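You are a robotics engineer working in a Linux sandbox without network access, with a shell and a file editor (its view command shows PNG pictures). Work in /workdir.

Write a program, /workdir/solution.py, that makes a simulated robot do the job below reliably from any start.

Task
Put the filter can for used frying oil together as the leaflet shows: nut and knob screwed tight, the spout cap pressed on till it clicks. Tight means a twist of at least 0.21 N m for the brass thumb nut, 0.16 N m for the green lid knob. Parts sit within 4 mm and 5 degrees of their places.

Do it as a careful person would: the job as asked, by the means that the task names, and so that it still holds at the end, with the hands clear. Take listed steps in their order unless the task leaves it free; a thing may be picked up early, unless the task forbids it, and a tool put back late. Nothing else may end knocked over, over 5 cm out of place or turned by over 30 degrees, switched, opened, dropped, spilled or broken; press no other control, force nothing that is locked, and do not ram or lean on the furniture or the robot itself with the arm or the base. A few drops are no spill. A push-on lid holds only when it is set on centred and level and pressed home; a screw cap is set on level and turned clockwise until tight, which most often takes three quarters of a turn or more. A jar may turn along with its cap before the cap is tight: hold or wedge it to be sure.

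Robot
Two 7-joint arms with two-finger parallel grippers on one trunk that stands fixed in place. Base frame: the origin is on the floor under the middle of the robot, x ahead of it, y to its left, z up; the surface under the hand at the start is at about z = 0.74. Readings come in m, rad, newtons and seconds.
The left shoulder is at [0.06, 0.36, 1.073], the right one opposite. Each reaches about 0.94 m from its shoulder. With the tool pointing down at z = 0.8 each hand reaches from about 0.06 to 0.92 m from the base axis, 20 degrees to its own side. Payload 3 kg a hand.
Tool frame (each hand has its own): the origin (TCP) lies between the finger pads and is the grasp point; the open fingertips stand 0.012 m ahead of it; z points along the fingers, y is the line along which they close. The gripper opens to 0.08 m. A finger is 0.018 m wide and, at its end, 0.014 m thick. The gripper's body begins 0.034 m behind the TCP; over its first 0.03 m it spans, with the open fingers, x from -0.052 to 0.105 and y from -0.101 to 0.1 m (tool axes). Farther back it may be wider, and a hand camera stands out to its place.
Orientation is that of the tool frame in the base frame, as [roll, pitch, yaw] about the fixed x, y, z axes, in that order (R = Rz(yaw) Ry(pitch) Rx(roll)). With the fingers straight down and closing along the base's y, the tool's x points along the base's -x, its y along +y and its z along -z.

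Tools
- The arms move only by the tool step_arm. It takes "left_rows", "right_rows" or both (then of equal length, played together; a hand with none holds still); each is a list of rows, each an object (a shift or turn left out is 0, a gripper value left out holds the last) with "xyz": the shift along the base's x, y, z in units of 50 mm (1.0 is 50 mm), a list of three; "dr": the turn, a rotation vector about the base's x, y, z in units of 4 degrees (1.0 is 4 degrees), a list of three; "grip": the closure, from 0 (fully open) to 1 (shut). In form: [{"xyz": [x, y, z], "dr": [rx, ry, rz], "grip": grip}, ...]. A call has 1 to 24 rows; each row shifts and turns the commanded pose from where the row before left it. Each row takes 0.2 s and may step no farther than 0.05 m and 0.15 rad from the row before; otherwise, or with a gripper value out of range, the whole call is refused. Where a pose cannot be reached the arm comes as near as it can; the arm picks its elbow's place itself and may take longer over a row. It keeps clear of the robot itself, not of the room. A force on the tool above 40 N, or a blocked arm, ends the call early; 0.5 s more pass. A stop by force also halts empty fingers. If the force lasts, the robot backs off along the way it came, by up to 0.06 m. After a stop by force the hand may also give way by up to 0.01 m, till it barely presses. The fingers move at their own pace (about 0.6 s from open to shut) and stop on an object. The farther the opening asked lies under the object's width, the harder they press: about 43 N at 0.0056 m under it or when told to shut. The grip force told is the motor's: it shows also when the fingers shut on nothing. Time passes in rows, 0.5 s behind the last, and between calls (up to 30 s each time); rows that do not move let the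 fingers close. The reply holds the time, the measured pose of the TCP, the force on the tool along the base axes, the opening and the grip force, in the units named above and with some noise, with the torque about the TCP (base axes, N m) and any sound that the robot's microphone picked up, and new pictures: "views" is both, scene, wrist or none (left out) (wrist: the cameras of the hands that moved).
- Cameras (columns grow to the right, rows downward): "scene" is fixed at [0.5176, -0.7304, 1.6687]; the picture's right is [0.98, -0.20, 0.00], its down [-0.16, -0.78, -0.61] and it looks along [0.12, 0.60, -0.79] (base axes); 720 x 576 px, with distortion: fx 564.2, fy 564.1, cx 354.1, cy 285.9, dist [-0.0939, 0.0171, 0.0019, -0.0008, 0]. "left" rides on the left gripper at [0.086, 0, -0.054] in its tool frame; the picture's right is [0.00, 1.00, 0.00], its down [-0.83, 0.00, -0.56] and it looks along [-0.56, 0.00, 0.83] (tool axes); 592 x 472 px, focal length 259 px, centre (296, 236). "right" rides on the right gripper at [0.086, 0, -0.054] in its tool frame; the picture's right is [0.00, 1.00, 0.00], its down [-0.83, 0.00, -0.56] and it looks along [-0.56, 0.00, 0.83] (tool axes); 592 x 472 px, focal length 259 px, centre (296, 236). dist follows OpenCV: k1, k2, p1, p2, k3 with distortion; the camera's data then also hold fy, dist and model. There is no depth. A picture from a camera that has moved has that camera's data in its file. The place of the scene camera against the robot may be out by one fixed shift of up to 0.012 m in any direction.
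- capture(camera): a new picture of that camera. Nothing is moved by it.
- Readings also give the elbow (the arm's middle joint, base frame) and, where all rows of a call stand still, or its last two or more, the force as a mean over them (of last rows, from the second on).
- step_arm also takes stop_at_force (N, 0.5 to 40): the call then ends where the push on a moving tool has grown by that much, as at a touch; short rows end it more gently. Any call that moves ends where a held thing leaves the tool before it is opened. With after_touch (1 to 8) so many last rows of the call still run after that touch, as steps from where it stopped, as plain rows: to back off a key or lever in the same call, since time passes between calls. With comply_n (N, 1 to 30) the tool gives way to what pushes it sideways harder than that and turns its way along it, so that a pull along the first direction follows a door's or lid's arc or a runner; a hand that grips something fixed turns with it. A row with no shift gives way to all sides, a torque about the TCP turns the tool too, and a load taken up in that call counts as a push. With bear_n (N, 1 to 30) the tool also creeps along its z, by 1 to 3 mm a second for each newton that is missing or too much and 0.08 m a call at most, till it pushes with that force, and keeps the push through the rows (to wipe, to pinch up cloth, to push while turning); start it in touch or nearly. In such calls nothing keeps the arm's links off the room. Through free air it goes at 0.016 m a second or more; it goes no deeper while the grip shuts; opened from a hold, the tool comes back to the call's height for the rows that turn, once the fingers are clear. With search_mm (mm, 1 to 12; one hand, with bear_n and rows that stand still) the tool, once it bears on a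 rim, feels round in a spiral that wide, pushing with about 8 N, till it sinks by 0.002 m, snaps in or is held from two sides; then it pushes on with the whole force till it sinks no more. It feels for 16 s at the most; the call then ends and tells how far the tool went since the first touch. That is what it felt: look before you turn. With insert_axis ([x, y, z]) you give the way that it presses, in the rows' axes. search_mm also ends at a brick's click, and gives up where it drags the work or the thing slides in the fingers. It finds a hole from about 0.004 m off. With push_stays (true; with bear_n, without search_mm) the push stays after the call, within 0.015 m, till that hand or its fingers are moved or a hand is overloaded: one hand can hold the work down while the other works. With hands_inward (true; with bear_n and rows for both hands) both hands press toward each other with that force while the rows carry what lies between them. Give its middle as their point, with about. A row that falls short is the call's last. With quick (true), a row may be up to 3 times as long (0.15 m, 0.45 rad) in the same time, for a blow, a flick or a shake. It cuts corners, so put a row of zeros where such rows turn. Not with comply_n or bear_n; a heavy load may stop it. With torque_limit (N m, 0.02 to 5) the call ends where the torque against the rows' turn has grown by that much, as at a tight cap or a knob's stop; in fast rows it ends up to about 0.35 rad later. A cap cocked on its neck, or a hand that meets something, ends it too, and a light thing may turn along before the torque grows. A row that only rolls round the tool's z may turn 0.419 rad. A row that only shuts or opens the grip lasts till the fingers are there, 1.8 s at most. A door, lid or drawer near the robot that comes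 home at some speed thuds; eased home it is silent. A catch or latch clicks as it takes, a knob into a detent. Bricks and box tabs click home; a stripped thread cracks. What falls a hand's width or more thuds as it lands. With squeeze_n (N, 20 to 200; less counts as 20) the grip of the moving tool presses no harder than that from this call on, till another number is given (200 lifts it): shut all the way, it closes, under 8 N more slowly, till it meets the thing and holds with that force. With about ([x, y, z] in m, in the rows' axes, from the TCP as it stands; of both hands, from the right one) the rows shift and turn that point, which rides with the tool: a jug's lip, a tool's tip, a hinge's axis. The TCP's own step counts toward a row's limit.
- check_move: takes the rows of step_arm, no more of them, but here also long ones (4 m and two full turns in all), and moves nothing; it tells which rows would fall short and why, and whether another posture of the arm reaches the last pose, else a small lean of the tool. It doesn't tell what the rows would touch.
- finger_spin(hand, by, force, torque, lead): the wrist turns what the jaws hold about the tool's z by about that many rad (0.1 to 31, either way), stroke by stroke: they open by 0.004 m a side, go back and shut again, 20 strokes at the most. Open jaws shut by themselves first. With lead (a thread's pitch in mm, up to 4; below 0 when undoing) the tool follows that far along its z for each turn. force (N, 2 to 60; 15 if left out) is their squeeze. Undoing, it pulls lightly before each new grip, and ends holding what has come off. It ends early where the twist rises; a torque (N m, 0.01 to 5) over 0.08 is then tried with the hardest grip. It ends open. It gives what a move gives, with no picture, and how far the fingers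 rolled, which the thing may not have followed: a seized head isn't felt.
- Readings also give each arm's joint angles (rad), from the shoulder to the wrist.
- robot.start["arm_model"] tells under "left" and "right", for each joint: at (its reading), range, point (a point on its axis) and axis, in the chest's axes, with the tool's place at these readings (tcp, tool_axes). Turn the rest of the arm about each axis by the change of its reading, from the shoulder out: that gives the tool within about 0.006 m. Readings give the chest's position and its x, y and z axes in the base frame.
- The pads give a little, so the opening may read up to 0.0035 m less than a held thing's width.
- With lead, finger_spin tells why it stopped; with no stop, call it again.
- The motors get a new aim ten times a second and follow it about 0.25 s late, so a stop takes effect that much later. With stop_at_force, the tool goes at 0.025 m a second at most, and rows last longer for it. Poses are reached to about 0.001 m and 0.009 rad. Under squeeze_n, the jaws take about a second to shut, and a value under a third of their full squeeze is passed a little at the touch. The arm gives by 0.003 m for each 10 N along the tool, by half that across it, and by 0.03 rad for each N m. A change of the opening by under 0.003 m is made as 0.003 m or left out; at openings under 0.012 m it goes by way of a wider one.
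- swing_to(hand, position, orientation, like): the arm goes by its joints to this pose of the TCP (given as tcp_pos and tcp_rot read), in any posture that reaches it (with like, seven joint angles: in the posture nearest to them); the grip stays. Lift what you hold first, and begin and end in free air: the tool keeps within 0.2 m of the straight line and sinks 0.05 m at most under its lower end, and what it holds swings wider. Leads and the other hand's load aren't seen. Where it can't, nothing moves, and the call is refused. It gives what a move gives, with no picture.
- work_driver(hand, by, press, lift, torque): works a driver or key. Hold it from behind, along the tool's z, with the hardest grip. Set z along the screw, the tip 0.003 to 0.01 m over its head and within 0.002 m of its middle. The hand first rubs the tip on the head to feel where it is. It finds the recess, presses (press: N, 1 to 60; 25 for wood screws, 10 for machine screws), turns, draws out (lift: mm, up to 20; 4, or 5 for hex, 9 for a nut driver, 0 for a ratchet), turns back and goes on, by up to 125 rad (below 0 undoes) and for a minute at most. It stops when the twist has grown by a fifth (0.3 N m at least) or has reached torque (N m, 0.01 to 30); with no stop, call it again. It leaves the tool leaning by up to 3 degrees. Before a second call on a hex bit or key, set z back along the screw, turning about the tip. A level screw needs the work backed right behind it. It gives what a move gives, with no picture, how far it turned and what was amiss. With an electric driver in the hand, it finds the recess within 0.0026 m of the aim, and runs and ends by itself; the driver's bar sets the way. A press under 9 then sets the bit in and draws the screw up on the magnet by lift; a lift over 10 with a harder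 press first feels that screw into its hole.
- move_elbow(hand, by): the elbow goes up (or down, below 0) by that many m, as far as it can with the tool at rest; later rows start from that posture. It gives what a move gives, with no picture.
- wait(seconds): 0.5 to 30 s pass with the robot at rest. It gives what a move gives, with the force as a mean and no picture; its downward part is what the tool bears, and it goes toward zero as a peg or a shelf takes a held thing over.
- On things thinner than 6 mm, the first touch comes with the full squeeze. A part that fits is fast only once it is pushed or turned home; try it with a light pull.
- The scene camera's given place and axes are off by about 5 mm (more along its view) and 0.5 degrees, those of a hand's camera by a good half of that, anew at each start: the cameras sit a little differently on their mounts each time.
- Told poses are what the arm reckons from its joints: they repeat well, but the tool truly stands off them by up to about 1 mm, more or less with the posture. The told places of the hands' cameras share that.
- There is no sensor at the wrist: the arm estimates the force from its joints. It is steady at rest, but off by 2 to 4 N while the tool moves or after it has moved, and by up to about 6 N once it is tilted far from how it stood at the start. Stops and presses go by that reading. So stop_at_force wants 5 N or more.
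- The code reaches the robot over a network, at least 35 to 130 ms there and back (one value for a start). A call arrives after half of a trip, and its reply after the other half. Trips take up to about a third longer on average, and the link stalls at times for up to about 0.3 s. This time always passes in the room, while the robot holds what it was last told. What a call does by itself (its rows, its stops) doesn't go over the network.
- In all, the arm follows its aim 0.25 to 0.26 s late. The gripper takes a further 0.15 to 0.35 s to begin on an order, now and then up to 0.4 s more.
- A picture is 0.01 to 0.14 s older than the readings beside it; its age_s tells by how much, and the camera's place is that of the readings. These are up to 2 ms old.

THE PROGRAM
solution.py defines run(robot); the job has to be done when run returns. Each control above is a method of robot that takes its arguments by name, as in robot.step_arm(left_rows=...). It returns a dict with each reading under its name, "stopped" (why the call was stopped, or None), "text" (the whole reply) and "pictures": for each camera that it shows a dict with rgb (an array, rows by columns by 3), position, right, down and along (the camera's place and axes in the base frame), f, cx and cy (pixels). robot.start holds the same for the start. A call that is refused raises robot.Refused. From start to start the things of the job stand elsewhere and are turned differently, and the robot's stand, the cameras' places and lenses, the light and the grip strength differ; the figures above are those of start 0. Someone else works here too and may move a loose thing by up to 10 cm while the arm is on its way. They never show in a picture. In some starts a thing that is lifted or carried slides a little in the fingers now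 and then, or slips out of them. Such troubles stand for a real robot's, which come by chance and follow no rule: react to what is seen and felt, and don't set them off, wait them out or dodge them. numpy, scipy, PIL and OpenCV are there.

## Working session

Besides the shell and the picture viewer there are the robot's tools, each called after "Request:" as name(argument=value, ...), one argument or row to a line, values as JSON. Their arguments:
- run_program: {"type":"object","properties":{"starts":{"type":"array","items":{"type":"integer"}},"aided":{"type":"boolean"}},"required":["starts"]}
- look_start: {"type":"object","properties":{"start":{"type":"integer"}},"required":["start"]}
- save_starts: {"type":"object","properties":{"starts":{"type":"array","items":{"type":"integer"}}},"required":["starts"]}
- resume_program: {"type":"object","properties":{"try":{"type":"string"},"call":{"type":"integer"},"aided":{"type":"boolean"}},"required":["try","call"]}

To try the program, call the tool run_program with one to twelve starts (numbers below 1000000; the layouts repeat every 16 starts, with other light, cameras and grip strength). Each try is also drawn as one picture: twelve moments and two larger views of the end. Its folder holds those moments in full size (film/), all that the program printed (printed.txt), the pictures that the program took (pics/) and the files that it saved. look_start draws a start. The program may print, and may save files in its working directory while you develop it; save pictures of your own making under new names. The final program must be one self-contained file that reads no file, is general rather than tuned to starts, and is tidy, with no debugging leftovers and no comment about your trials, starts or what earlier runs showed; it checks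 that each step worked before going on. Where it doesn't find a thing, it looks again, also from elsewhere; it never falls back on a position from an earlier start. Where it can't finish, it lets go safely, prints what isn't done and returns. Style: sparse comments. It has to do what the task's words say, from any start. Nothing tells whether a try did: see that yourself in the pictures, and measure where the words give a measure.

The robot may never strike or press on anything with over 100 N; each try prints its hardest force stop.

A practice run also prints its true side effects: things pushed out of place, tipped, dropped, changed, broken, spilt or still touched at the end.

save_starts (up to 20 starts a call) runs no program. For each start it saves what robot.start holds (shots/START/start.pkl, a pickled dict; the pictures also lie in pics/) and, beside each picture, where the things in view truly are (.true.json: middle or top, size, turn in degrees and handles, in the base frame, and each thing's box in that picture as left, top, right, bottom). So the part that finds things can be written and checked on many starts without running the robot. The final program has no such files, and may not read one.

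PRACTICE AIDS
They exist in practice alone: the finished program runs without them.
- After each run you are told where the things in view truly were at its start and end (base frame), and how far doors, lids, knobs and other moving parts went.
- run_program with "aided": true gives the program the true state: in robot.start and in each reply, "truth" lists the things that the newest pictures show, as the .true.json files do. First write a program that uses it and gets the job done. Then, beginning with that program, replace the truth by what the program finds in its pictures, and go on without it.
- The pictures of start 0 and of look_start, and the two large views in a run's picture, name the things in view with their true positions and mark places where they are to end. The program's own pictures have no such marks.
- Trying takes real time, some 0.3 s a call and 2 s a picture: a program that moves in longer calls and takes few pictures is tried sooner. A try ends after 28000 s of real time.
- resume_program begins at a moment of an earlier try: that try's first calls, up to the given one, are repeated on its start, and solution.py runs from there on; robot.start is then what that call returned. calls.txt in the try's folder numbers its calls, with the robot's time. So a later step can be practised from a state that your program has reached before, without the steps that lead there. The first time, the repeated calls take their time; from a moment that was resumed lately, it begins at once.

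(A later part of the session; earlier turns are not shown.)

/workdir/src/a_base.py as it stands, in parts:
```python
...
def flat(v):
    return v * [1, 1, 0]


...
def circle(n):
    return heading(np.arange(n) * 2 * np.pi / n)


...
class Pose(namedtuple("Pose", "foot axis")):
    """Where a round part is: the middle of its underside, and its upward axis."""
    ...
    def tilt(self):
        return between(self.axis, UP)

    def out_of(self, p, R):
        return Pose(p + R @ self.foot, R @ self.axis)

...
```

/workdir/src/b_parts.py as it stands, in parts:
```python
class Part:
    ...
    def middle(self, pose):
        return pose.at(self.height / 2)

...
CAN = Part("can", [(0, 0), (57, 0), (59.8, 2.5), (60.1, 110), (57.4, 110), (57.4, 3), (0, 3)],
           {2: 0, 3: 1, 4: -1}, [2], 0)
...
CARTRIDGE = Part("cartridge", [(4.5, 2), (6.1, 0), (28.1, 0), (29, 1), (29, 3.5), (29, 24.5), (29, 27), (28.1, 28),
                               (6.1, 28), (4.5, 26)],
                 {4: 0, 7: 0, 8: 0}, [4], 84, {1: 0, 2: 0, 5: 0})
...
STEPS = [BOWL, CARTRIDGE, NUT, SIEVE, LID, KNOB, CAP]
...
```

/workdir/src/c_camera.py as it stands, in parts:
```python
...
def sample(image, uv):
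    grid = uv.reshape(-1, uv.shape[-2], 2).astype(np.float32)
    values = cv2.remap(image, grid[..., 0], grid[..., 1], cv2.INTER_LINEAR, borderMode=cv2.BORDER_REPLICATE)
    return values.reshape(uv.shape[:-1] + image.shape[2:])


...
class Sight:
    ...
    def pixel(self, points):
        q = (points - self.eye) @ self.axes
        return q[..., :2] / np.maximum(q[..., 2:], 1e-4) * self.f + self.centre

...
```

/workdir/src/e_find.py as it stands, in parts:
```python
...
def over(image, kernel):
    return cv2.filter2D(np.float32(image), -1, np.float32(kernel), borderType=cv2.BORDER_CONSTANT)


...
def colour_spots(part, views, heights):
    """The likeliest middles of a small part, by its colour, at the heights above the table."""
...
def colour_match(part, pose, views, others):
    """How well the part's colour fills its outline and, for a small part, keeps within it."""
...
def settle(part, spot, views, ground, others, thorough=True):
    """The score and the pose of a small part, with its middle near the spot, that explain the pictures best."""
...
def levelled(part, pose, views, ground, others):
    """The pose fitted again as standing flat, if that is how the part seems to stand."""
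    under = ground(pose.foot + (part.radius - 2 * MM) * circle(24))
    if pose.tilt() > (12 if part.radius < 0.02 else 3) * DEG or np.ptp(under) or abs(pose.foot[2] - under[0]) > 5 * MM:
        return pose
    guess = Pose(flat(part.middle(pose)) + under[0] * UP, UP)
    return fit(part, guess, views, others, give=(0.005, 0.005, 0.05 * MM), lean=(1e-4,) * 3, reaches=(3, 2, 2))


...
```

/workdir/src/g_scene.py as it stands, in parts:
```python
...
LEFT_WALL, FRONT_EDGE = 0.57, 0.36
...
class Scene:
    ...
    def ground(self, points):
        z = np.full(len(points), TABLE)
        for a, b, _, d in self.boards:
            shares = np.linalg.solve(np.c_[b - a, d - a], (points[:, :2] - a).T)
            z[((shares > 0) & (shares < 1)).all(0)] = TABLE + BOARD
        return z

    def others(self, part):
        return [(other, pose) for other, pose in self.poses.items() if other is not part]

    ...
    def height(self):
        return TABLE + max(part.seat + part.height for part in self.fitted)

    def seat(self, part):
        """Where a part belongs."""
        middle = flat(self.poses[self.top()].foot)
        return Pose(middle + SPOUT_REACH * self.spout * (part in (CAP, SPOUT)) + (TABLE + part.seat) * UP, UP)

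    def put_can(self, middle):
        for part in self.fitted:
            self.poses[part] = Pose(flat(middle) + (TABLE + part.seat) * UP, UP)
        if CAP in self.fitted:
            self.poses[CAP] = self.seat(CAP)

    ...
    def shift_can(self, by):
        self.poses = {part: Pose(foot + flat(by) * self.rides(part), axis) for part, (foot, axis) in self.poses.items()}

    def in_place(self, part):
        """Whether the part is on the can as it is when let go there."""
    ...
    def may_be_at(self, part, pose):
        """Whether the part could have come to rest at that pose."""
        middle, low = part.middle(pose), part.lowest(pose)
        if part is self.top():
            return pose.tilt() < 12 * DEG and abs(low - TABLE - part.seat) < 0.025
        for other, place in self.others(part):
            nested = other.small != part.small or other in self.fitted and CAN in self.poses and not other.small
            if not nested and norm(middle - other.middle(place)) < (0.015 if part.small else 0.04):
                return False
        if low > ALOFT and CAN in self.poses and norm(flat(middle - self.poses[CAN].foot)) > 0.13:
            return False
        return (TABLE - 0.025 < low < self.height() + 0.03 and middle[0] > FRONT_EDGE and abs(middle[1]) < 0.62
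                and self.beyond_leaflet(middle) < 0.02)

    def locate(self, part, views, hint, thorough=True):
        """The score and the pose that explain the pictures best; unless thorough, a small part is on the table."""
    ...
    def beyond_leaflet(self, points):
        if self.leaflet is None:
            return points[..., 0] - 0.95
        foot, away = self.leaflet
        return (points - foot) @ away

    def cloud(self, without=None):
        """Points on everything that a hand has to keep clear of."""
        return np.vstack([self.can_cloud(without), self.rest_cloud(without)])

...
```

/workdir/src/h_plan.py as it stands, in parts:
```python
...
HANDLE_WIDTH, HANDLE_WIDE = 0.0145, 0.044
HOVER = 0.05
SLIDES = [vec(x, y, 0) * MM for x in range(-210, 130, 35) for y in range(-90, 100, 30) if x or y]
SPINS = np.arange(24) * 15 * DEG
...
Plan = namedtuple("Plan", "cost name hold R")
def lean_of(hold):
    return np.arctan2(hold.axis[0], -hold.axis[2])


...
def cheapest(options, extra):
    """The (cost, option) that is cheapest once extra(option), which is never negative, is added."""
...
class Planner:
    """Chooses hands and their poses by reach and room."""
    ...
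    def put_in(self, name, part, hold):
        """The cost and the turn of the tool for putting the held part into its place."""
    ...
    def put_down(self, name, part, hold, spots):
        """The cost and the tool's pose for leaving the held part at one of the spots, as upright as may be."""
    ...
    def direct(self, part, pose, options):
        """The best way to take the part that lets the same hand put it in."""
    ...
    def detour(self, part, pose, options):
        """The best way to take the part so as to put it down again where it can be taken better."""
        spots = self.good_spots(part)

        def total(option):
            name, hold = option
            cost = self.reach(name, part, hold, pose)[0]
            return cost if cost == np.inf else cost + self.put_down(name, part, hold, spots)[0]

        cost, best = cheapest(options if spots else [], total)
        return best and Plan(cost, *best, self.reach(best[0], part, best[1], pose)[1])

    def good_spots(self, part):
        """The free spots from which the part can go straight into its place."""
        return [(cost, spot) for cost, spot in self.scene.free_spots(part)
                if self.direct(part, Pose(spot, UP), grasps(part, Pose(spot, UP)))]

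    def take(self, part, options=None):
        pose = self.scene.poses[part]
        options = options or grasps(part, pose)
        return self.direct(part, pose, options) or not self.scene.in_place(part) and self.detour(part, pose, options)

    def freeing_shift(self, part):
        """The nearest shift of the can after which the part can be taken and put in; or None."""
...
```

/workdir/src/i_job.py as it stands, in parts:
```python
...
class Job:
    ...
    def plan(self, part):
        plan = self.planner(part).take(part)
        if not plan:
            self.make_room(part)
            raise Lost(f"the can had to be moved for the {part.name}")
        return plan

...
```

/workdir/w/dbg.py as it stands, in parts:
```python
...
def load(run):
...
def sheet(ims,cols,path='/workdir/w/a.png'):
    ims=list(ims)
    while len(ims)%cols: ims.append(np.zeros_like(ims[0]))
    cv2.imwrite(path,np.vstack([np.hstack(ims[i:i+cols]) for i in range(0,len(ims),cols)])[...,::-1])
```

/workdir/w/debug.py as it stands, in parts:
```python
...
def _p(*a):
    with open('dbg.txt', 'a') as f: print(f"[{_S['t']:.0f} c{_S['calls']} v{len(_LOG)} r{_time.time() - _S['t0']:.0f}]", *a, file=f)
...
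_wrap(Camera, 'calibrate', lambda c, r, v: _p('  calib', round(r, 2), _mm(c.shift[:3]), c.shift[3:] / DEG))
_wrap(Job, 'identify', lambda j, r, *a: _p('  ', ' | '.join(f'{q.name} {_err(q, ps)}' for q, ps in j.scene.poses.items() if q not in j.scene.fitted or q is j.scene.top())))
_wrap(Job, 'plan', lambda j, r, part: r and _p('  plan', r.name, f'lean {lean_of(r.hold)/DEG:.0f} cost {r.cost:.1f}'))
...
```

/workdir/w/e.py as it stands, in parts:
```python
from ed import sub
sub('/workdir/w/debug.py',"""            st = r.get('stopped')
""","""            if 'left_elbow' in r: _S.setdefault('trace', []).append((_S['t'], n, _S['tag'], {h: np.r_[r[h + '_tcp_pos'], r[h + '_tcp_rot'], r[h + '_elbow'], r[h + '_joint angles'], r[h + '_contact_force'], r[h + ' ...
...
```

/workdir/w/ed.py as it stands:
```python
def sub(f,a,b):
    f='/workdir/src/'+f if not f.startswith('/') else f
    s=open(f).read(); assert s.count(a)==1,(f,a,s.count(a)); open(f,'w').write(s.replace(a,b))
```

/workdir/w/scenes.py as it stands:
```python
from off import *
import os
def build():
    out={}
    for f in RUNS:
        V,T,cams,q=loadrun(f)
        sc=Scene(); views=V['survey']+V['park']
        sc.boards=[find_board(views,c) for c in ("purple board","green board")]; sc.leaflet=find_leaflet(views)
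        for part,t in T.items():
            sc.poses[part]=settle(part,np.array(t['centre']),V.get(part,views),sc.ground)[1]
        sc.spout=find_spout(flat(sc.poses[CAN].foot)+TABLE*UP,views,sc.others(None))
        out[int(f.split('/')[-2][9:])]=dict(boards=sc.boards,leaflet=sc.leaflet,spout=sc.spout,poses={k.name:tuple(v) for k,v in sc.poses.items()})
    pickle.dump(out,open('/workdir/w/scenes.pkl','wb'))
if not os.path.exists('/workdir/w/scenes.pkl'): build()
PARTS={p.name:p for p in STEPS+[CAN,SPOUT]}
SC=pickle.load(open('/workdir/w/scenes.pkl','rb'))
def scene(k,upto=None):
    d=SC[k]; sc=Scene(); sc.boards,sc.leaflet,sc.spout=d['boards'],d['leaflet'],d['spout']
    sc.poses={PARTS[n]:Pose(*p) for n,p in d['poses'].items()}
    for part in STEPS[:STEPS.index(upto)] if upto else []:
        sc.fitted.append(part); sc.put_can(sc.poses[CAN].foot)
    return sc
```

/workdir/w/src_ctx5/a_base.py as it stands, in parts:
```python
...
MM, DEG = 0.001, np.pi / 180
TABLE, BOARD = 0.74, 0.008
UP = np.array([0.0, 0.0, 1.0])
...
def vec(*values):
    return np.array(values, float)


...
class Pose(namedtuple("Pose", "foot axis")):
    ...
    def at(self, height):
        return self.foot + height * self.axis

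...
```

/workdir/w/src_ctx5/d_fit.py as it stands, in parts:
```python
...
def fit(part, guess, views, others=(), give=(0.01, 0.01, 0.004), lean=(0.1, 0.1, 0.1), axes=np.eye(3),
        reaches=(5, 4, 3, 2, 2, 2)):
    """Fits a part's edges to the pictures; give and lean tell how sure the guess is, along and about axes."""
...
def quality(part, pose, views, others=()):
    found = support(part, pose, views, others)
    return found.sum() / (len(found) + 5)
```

View /workdir/w/a.png

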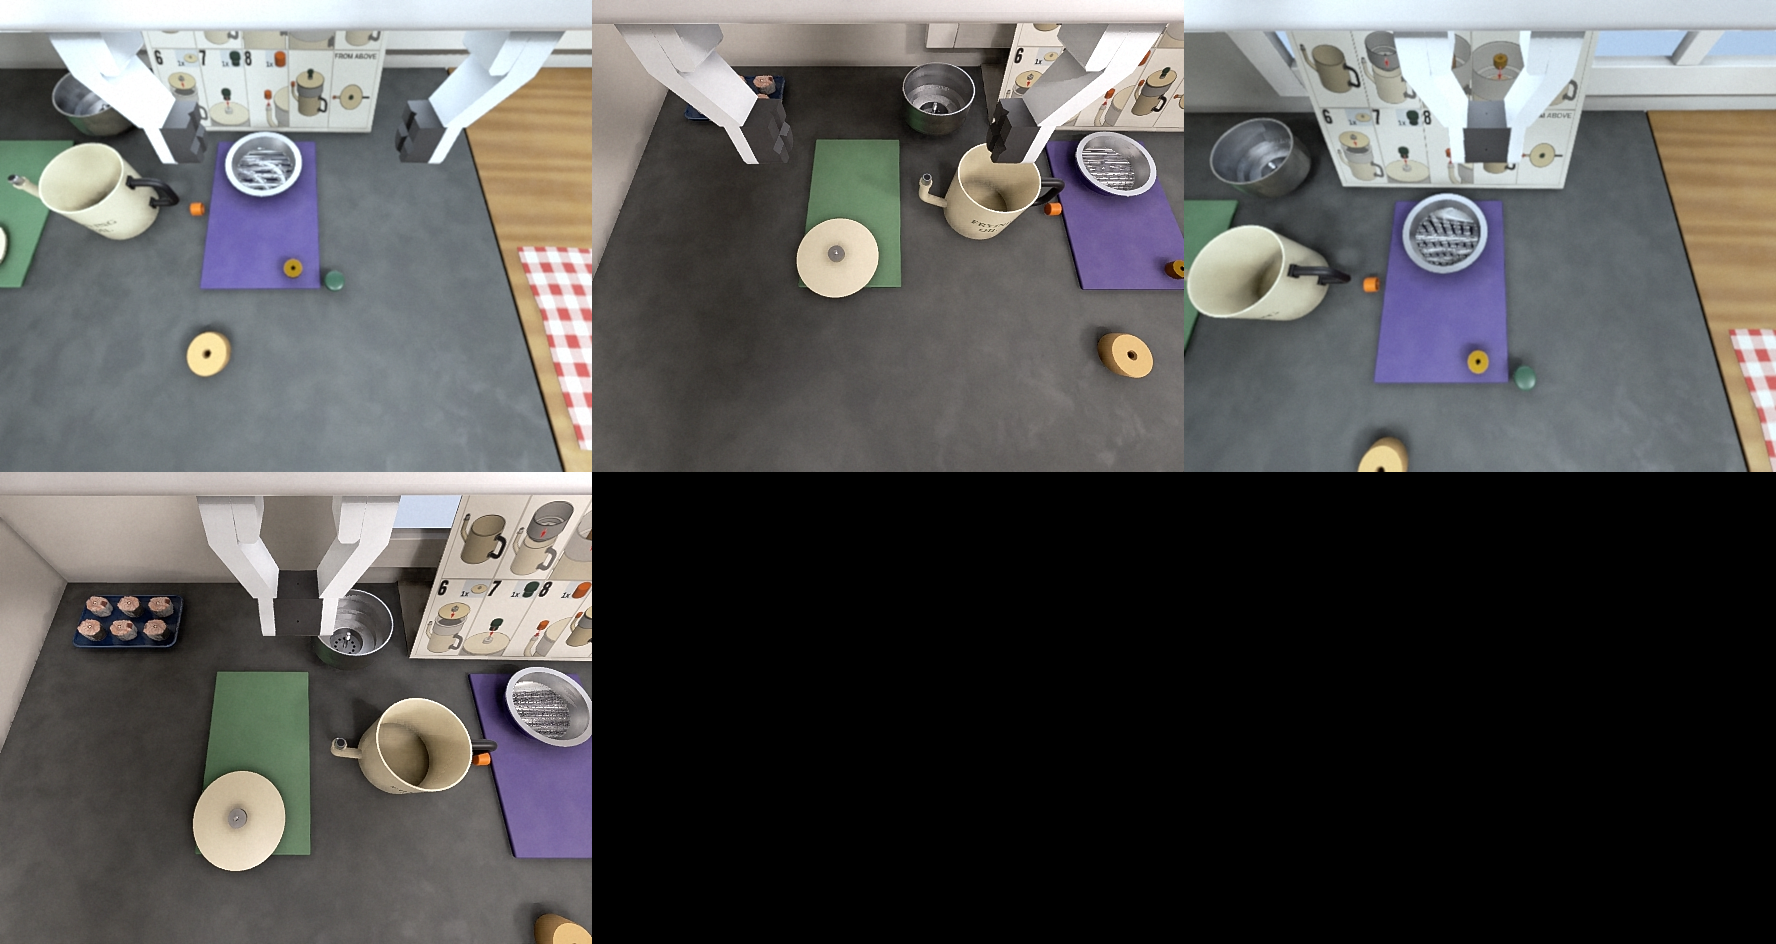

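```bash
cd /workdir && cat > /tmp/e1.py <<'EOF'
import sys; sys.path.insert(0,'/workdir/w')
from ed import sub
sub('g_scene.py','''        return (TABLE - 0.025 < low < self.height() + 0.03 and middle[0] > FRONT_EDGE and abs(middle[1]) < 0.62
                and self.beyond_leaflet(middle) < 0.02)
''','''        beside = self.leaflet and abs(middle[1] - self.leaflet[0][1]) > 0.27
        return (TABLE - 0.025 < low < self.height() + 0.03 and middle[0] > FRONT_EDGE and abs(middle[1]) < 0.62
                and self.beyond_leaflet(middle) < (0.12 if beside else 0.02))
''')
sub('e_find.py','''pose.tilt() > (12 if part.radius < 0.02 else 3) * DEG''','''pose.tilt() > (20 if part.radius < 0.02 else 3) * DEG''')
EOF
python /tmp/e1.py && cd w && cat > t8.py <<'EOF'
from t5 import *
V,d=load('027_start6'); views=[V[k] for k in range(29,35)]; sc=views[0].scene
for v in views: print(v.e['truth'].get('cartridge'))
sheet([v.rgb[::-1,::-1] for v in views[:6]],3)
EOF
python t8.py
```

```text
{'name': 'filter cartridge', 'centre': [0.707, 0.076, 0.838], 'size': [0.058, 0.058, 0.028], 'yaw': -135.0, 'tilt': 0, 'foot_top_z': [0.824, 0.852]}
{'name': 'filter cartridge', 'centre': [0.707, 0.076, 0.838], 'size': [0.058, 0.058, 0.028], 'yaw': -135.0, 'tilt': 0, 'foot_top_z': [0.824, 0.852]}
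{'name': 'filter cartridge', 'centre': [0.707, 0.076, 0.838], 'size': [0.058, 0.058, 0.028], 'yaw': -135.0, 'tilt': 0, 'foot_top_z': [0.824, 0.852]}
{'name': 'filter cartridge', 'centre': [0.707, 0.076, 0.838], 'size': [0.058, 0.058, 0.028], 'yaw': -135.0, 'tilt': 0, 'foot_top_z': [0.824, 0.852]}
{'name': 'filter cartridge', 'centre': [0.707, 0.076, 0.838], 'size': [0.058, 0.058, 0.028], 'yaw': -135.0, 'tilt': 0, 'foot_top_z': [0.824, 0.852]}
{'name': 'filter cartridge', 'centre': [0.707, 0.076, 0.838], 'size': [0.058, 0.058, 0.028], 'yaw': -135.0, 'tilt': 0, 'foot_top_z': [0.824, 0.852]}
```

View /workdir/w/a.png

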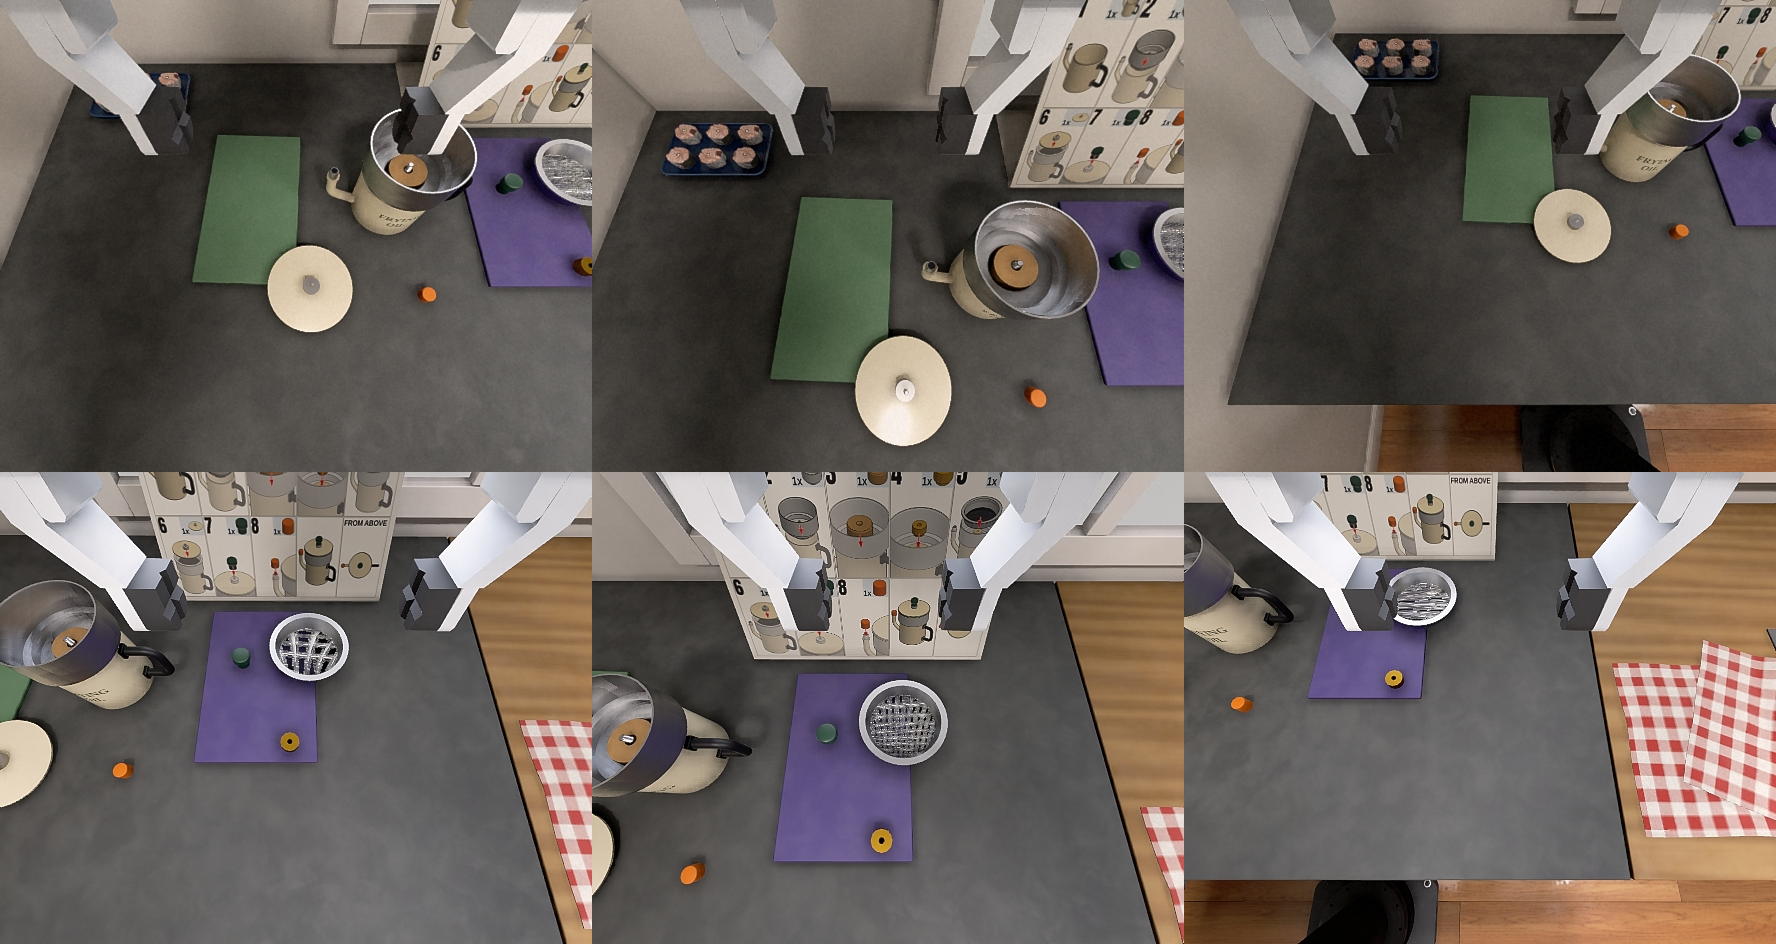

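```bash
cd /workdir/w && cat > t8.py <<'EOF'
from t5 import *
V,d=load('027_start6'); views=[V[k] for k in range(29,35)]; sc=views[0].scene
part=CARTRIDGE
sc.put_can(vec(.707,.076,0)); o=sc.others(part)
p=fit(part,sc.seat(part),views,o); print(p,quality(part,p,views,o),colour_match(part,p,views,o),[round(quality(part,p,[v],o),2) for v in views])
print([s for s in islice(colour_spots(part,views,np.arange(0.012, 0.22, 0.015)),8)])
print(settle(part,part.middle(p),views,sc.ground,o))
print(sc.locate(part,views,sc.seat(part)))
for v in views: print(sample(v.colours,v.pixel(p.at(.028)+.018*circle(4))))
EOF
python t8.py
```

```text
Pose(foot=array([0.71, 0.08, 0.82]), axis=array([-0.  ,  0.05,  1.  ])) 0.7920018788714656 0.7663417352827676 [np.float64(0.75), np.float64(0.76), np.float64(0.53), np.float64(0.66), np.float64(0.65), np.float64(0.0)]
[array([ 1.01, -0.61,  0.77]), array([ 0.66, -0.6 ,  0.78]), array([ 0.81, -0.6 ,  0.78]), array([ 0.98, -0.6 ,  0.78]), array([ 0.94, -0.6 ,  0.8 ]), array([ 0.51, -0.62,  0.75]), array([ 0.56, -0.59,  0.93]), array([ 0.78, -0.6 ,  0.78])]
(np.float64(0.803257155198112), Pose(foot=array([0.71, 0.08, 0.82]), axis=array([-0.01,  0.03,  1.  ])))
(np.float64(0.8084364756051301), Pose(foot=array([0.71, 0.08, 0.82]), axis=array([-0.01,  0.03,  1.  ])))
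[[ 0.21 26.43  0.55]
 [ 0.28 28.21  0.53]
 [ 0.23 27.33  0.52]
 [ 0.21 28.32  0.53]]
[[ 0.19 25.74  0.55]
 [ 0.27 28.22  0.52]
 [ 0.24 28.55  0.52]
 [ 0.15 26.97  0.54]]
[[ 0.09 27.23  0.53]
 [-0.   13.58  0.13]
 [-0.14 28.25  0.11]
 [ 0.06 29.04  0.5 ]]
[[  0.11  25.19   0.59]
 [  0.2   26.84   0.57]
 [ -0.46 101.07   0.07]
 [ -0.41 160.1    0.28]]
[[ 0.21 26.03  0.57]
 [ 0.23 26.69  0.56]
 [ 0.2  26.66  0.56]
 [ 0.18 29.61  0.35]]
[[ -0.3  150.62   0.17]
 [ -0.25 165.3    0.11]
 [ -0.27 167.87   0.07]
 [ -0.3  153.21   0.17]]
```

```bash
cd /workdir && cat > /tmp/e1.py <<'EOF'
import sys; sys.path.insert(0,'/workdir/w')
from ed import sub
sub('e_find.py',''', borderType=cv2.BORDER_CONSTANT)''',''')''')
EOF
python /tmp/e1.py && cd w && python t8.py | head -4 && cat > plantest.py <<'EOF'
from scenes import *
for k in (map(int,sys.argv[1:]) if sys.argv[1:] else sorted(SC)):
    sc=scene(k); out=[]
    for part in STEPS:
        t0=time.process_time(); s=part.name[:4]
        for n in range(4):
            pl=Planner(sc,sc.cloud(part)); plan=pl.take(part)
            if not plan:
                sh=Planner(sc,sc.cloud()).freeing_shift(part)
                s+=f' SLIDE{sh}'
                if sh is None: break
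                sc.shift_can(sh); continue
            s+=f' {plan.name[0]}{lean_of(plan.hold)/DEG:.0f} c{plan.cost:.1f}'
            if pl.put_in(plan.name,part,plan.hold)[1] is not None: break
            c,(p,R)=pl.put_down(plan.name,part,plan.hold,pl.good_spots(part)); ps=plan.hold.out_of(p,R); spot=flat(part.middle(ps)); spot=spot+sc.ground(spot[None])[0]*UP
            s+=f' >{ps.tilt()/DEG:.0f}@{spot[:2]}'; sc.poses[part]=Pose(spot,UP)
        out.append(s+f' {time.process_time()-t0:.0f}s')
        sc.fitted.append(part); sc.put_can(sc.poses[CAN].foot)
    print(k,' | '.join(out),flush=True)
EOF
(timeout 560 python plantest.py 0 1 2 3 5 7 > /tmp/o0 2>&1 & timeout 560 python plantest.py 8 10 12 13 14 15 > /tmp/o1 2>&1; wait; cat /tmp/o0 /tmp/o1)
```

```text
Pose(foot=array([0.71, 0.08, 0.82]), axis=array([-0.  ,  0.05,  1.  ])) 0.7920018788714656 0.7663417352827676 [np.float64(0.75), np.float64(0.76), np.float64(0.53), np.float64(0.66), np.float64(0.65), np.float64(0.0)]
[array([ 1.03, -0.62,  0.75]), array([ 0.51, -0.62,  0.75]), array([ 0.83, -0.62,  0.75]), array([ 1.  , -0.62,  0.77]), array([ 0.65, -0.62,  0.75]), array([ 0.97, -0.62,  0.75]), array([ 0.8 , -0.62,  0.75]), array([ 0.48, -0.62,  0.75])]
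(np.float64(0.803257155198112), Pose(foot=array([0.71, 0.08, 0.82]), axis=array([-0.01,  0.03,  1.  ])))
(np.float64(0.8084364756051301), Pose(foot=array([0.71, 0.08, 0.82]), axis=array([-0.01,  0.03,  1.  ])))
0 bowl l-10 c4.0 0s | cart r0 c2.7 0s | nut r0 c1.8 0s | siev r0 c1.3 0s | lid l-20 c1.4 0s | knob r20 c1.3 >0@[0.51 0.  ] r0 c1.7 1s | cap SLIDE[-0.1   0.06  0.  ] r-30 c6.7 >0@[ 0.48 -0.14] l-15 c4.3 110s
1 bowl l0 c0.0 0s | cart l0 c3.1 0s | nut r0 c4.5 0s | siev r0 c1.3 0s | lid l25 c2.4 0s | knob r0 c1.3 0s | cap SLIDE[-0.1  -0.03  0.  ] l-30 c4.4 119s
2 bowl l0 c0.0 0s | cart l0 c7.8 0s | nut r15 c1.2 >0@[0.48 0.  ] r0 c1.9 2s | siev r0 c0.4 0s | lid l10 c0.6 0s | knob r-25 c3.7 >0@[0.45 0.06] r0 c1.5 1s | cap r-90 c22.8 >57@[0.44 0.06] l-20 c2.5 8s
3 bowl l0 c0.0 0s | cart l0 c16.2 0s | nut r0 c2.3 0s | siev r0 c1.3 0s | lid l-5 c0.4 0s | knob r0 c1.1 0s | cap l-20 c2.3 1s
5 bowl l0 c0.0 0s | cart r0 c1.8 0s | nut r0 c4.5 0s | siev r0 c1.3 0s | lid l-30 c5.4 >0@[0.46 0.02] r5 c0.3 3s | knob r0 c1.8 0s | cap r35 c5.1 >0@[0.46 0.04] l-20 c2.4 7s
7 bowl l0 c0.0 0s | cart r-30 c4.4 >0@[0.5 0. ] l0 c1.8 3s | nut r0 c2.5 0s | siev r0 c0.4 0s | lid l15 c0.8 0s | knob l0 c2.3 0s | cap l-20 c2.2 1s
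8 bowl l10 c2.8 0s | cart r0 c1.8 0s | nut r0 c2.3 0s | siev r0 c1.4 0s | lid l0 c0.0 0s | knob l0 c1.2 0s | cap l-30 c24.0 0s
10 bowl l0 c0.2 0s | cart l0 c2.4 0s | nut r0 c4.0 0s | siev r0 c1.3 0s | lid l25 c1.9 0s | knob r-30 c6.2 >0@[ 0.47 -0.04] l0 c1.5 2s | cap l-25 c2.8 1s
12 bowl l0 c0.0 0s | cart l-5 c1.7 >0@[ 0.42 -0.1 ] l0 c1.5 3s | nut r0 c4.2 0s | siev r0 c0.4 0s | lid l25 c2.2 0s | knob l0 c1.1 0s | cap l-30 c5.9 0s
13 bowl l35 c3.2 >0@[0.46 0.14] r0 c0.1 4s | cart l0 c1.4 0s | nut r0 c2.1 0s | siev r0 c1.3 0s | lid l5 c0.3 0s | knob r0 c2.7 0s | cap r-105 c26.1 >77@[ 0.42 -0.08] l-20 c3.5 11s
14 bowl l0 c0.0 0s | cart l0 c2.8 0s | nut r0 c2.3 0s | siev r0 c1.3 0s | lid l5 c0.4 0s | knob r0 c1.4 0s | cap r-5 c1.9 >0@[0.48 0.08] l-20 c2.4 7s
15 bowl l0 c0.1 0s | cart l0 c16.4 0s | nut l0 c5.3 0s | siev r0 c1.4 0s | lid l0 c0.0 0s | knob r50 c6.5 >0@[0.47 0.04] l0 c2.4 1s | cap l-20 c2.5 0s
```

```bash
cd /workdir && cat > /tmp/e1.py <<'EOF'
import sys; sys.path.insert(0,'/workdir/w')
from ed import sub
sub('g_scene.py','''abs(middle[1]) < 0.62
''','''abs(middle[1]) < LEFT_WALL
''')
sub('h_plan.py','''        return self.direct(part, pose, options) or not self.scene.in_place(part) and self.detour(part, pose, options)
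''','''        plan = self.direct(part, pose, options)
        if self.scene.in_place(part) or plan and plan.cost < DETOUR_COST:
            return plan
        return min(filter(None, (plan, self.detour(part, pose, options))), key=lambda p: p.cost, default=None)
''')
sub('h_plan.py','''        cost, best = cheapest(options if spots else [], total)
        return best and Plan(cost, *best,''','''        cost, best = cheapest(options if spots else [], total)
        return best and Plan(cost + DETOUR_COST, *best,''')
sub('h_plan.py','''HOVER = 0.05
''','''HOVER, DETOUR_COST = 0.05, 10
''')
sub('/workdir/w/debug.py','''lambda j, r, part, views, *a: _p('  loose\'''','''lambda j, r, part, views, *a, **k: _p('  loose\'''')
sub('/workdir/w/debug.py','''lambda j, r, *a: _p('  ', ' | '.join(''','''lambda j, r, *a: _p('  ', round(r, 2), ' | '.join(''')
EOF
python /tmp/e1.py && cd w && python plantest.py 3 8 15 && cd .. && python w/build.py w/debug.py
```

```text
3 bowl l0 c0.0 0s | cart r20 c11.2 >0@[0.5 0. ] r0 c1.6 3s | nut r0 c2.3 0s | siev r0 c1.3 0s | lid l-5 c0.4 0s | knob r0 c1.1 0s | cap l-20 c2.3 1s
8 bowl l10 c2.8 0s | cart r0 c1.8 0s | nut r0 c2.3 0s | siev r0 c1.4 0s | lid l0 c0.0 0s | knob l0 c1.2 0s | cap r15 c12.0 >0@[0.5 0. ] l-25 c2.8 8s
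15 bowl l0 c0.1 0s | cart r35 c12.2 >0@[0.46 0.04] l0 c2.6 3s | nut l0 c5.3 0s | siev r0 c1.4 0s | lid l0 c0.0 0s | knob r50 c16.5 >0@[0.47 0.04] l0 c2.4 1s | cap l-20 c2.5 0s
```

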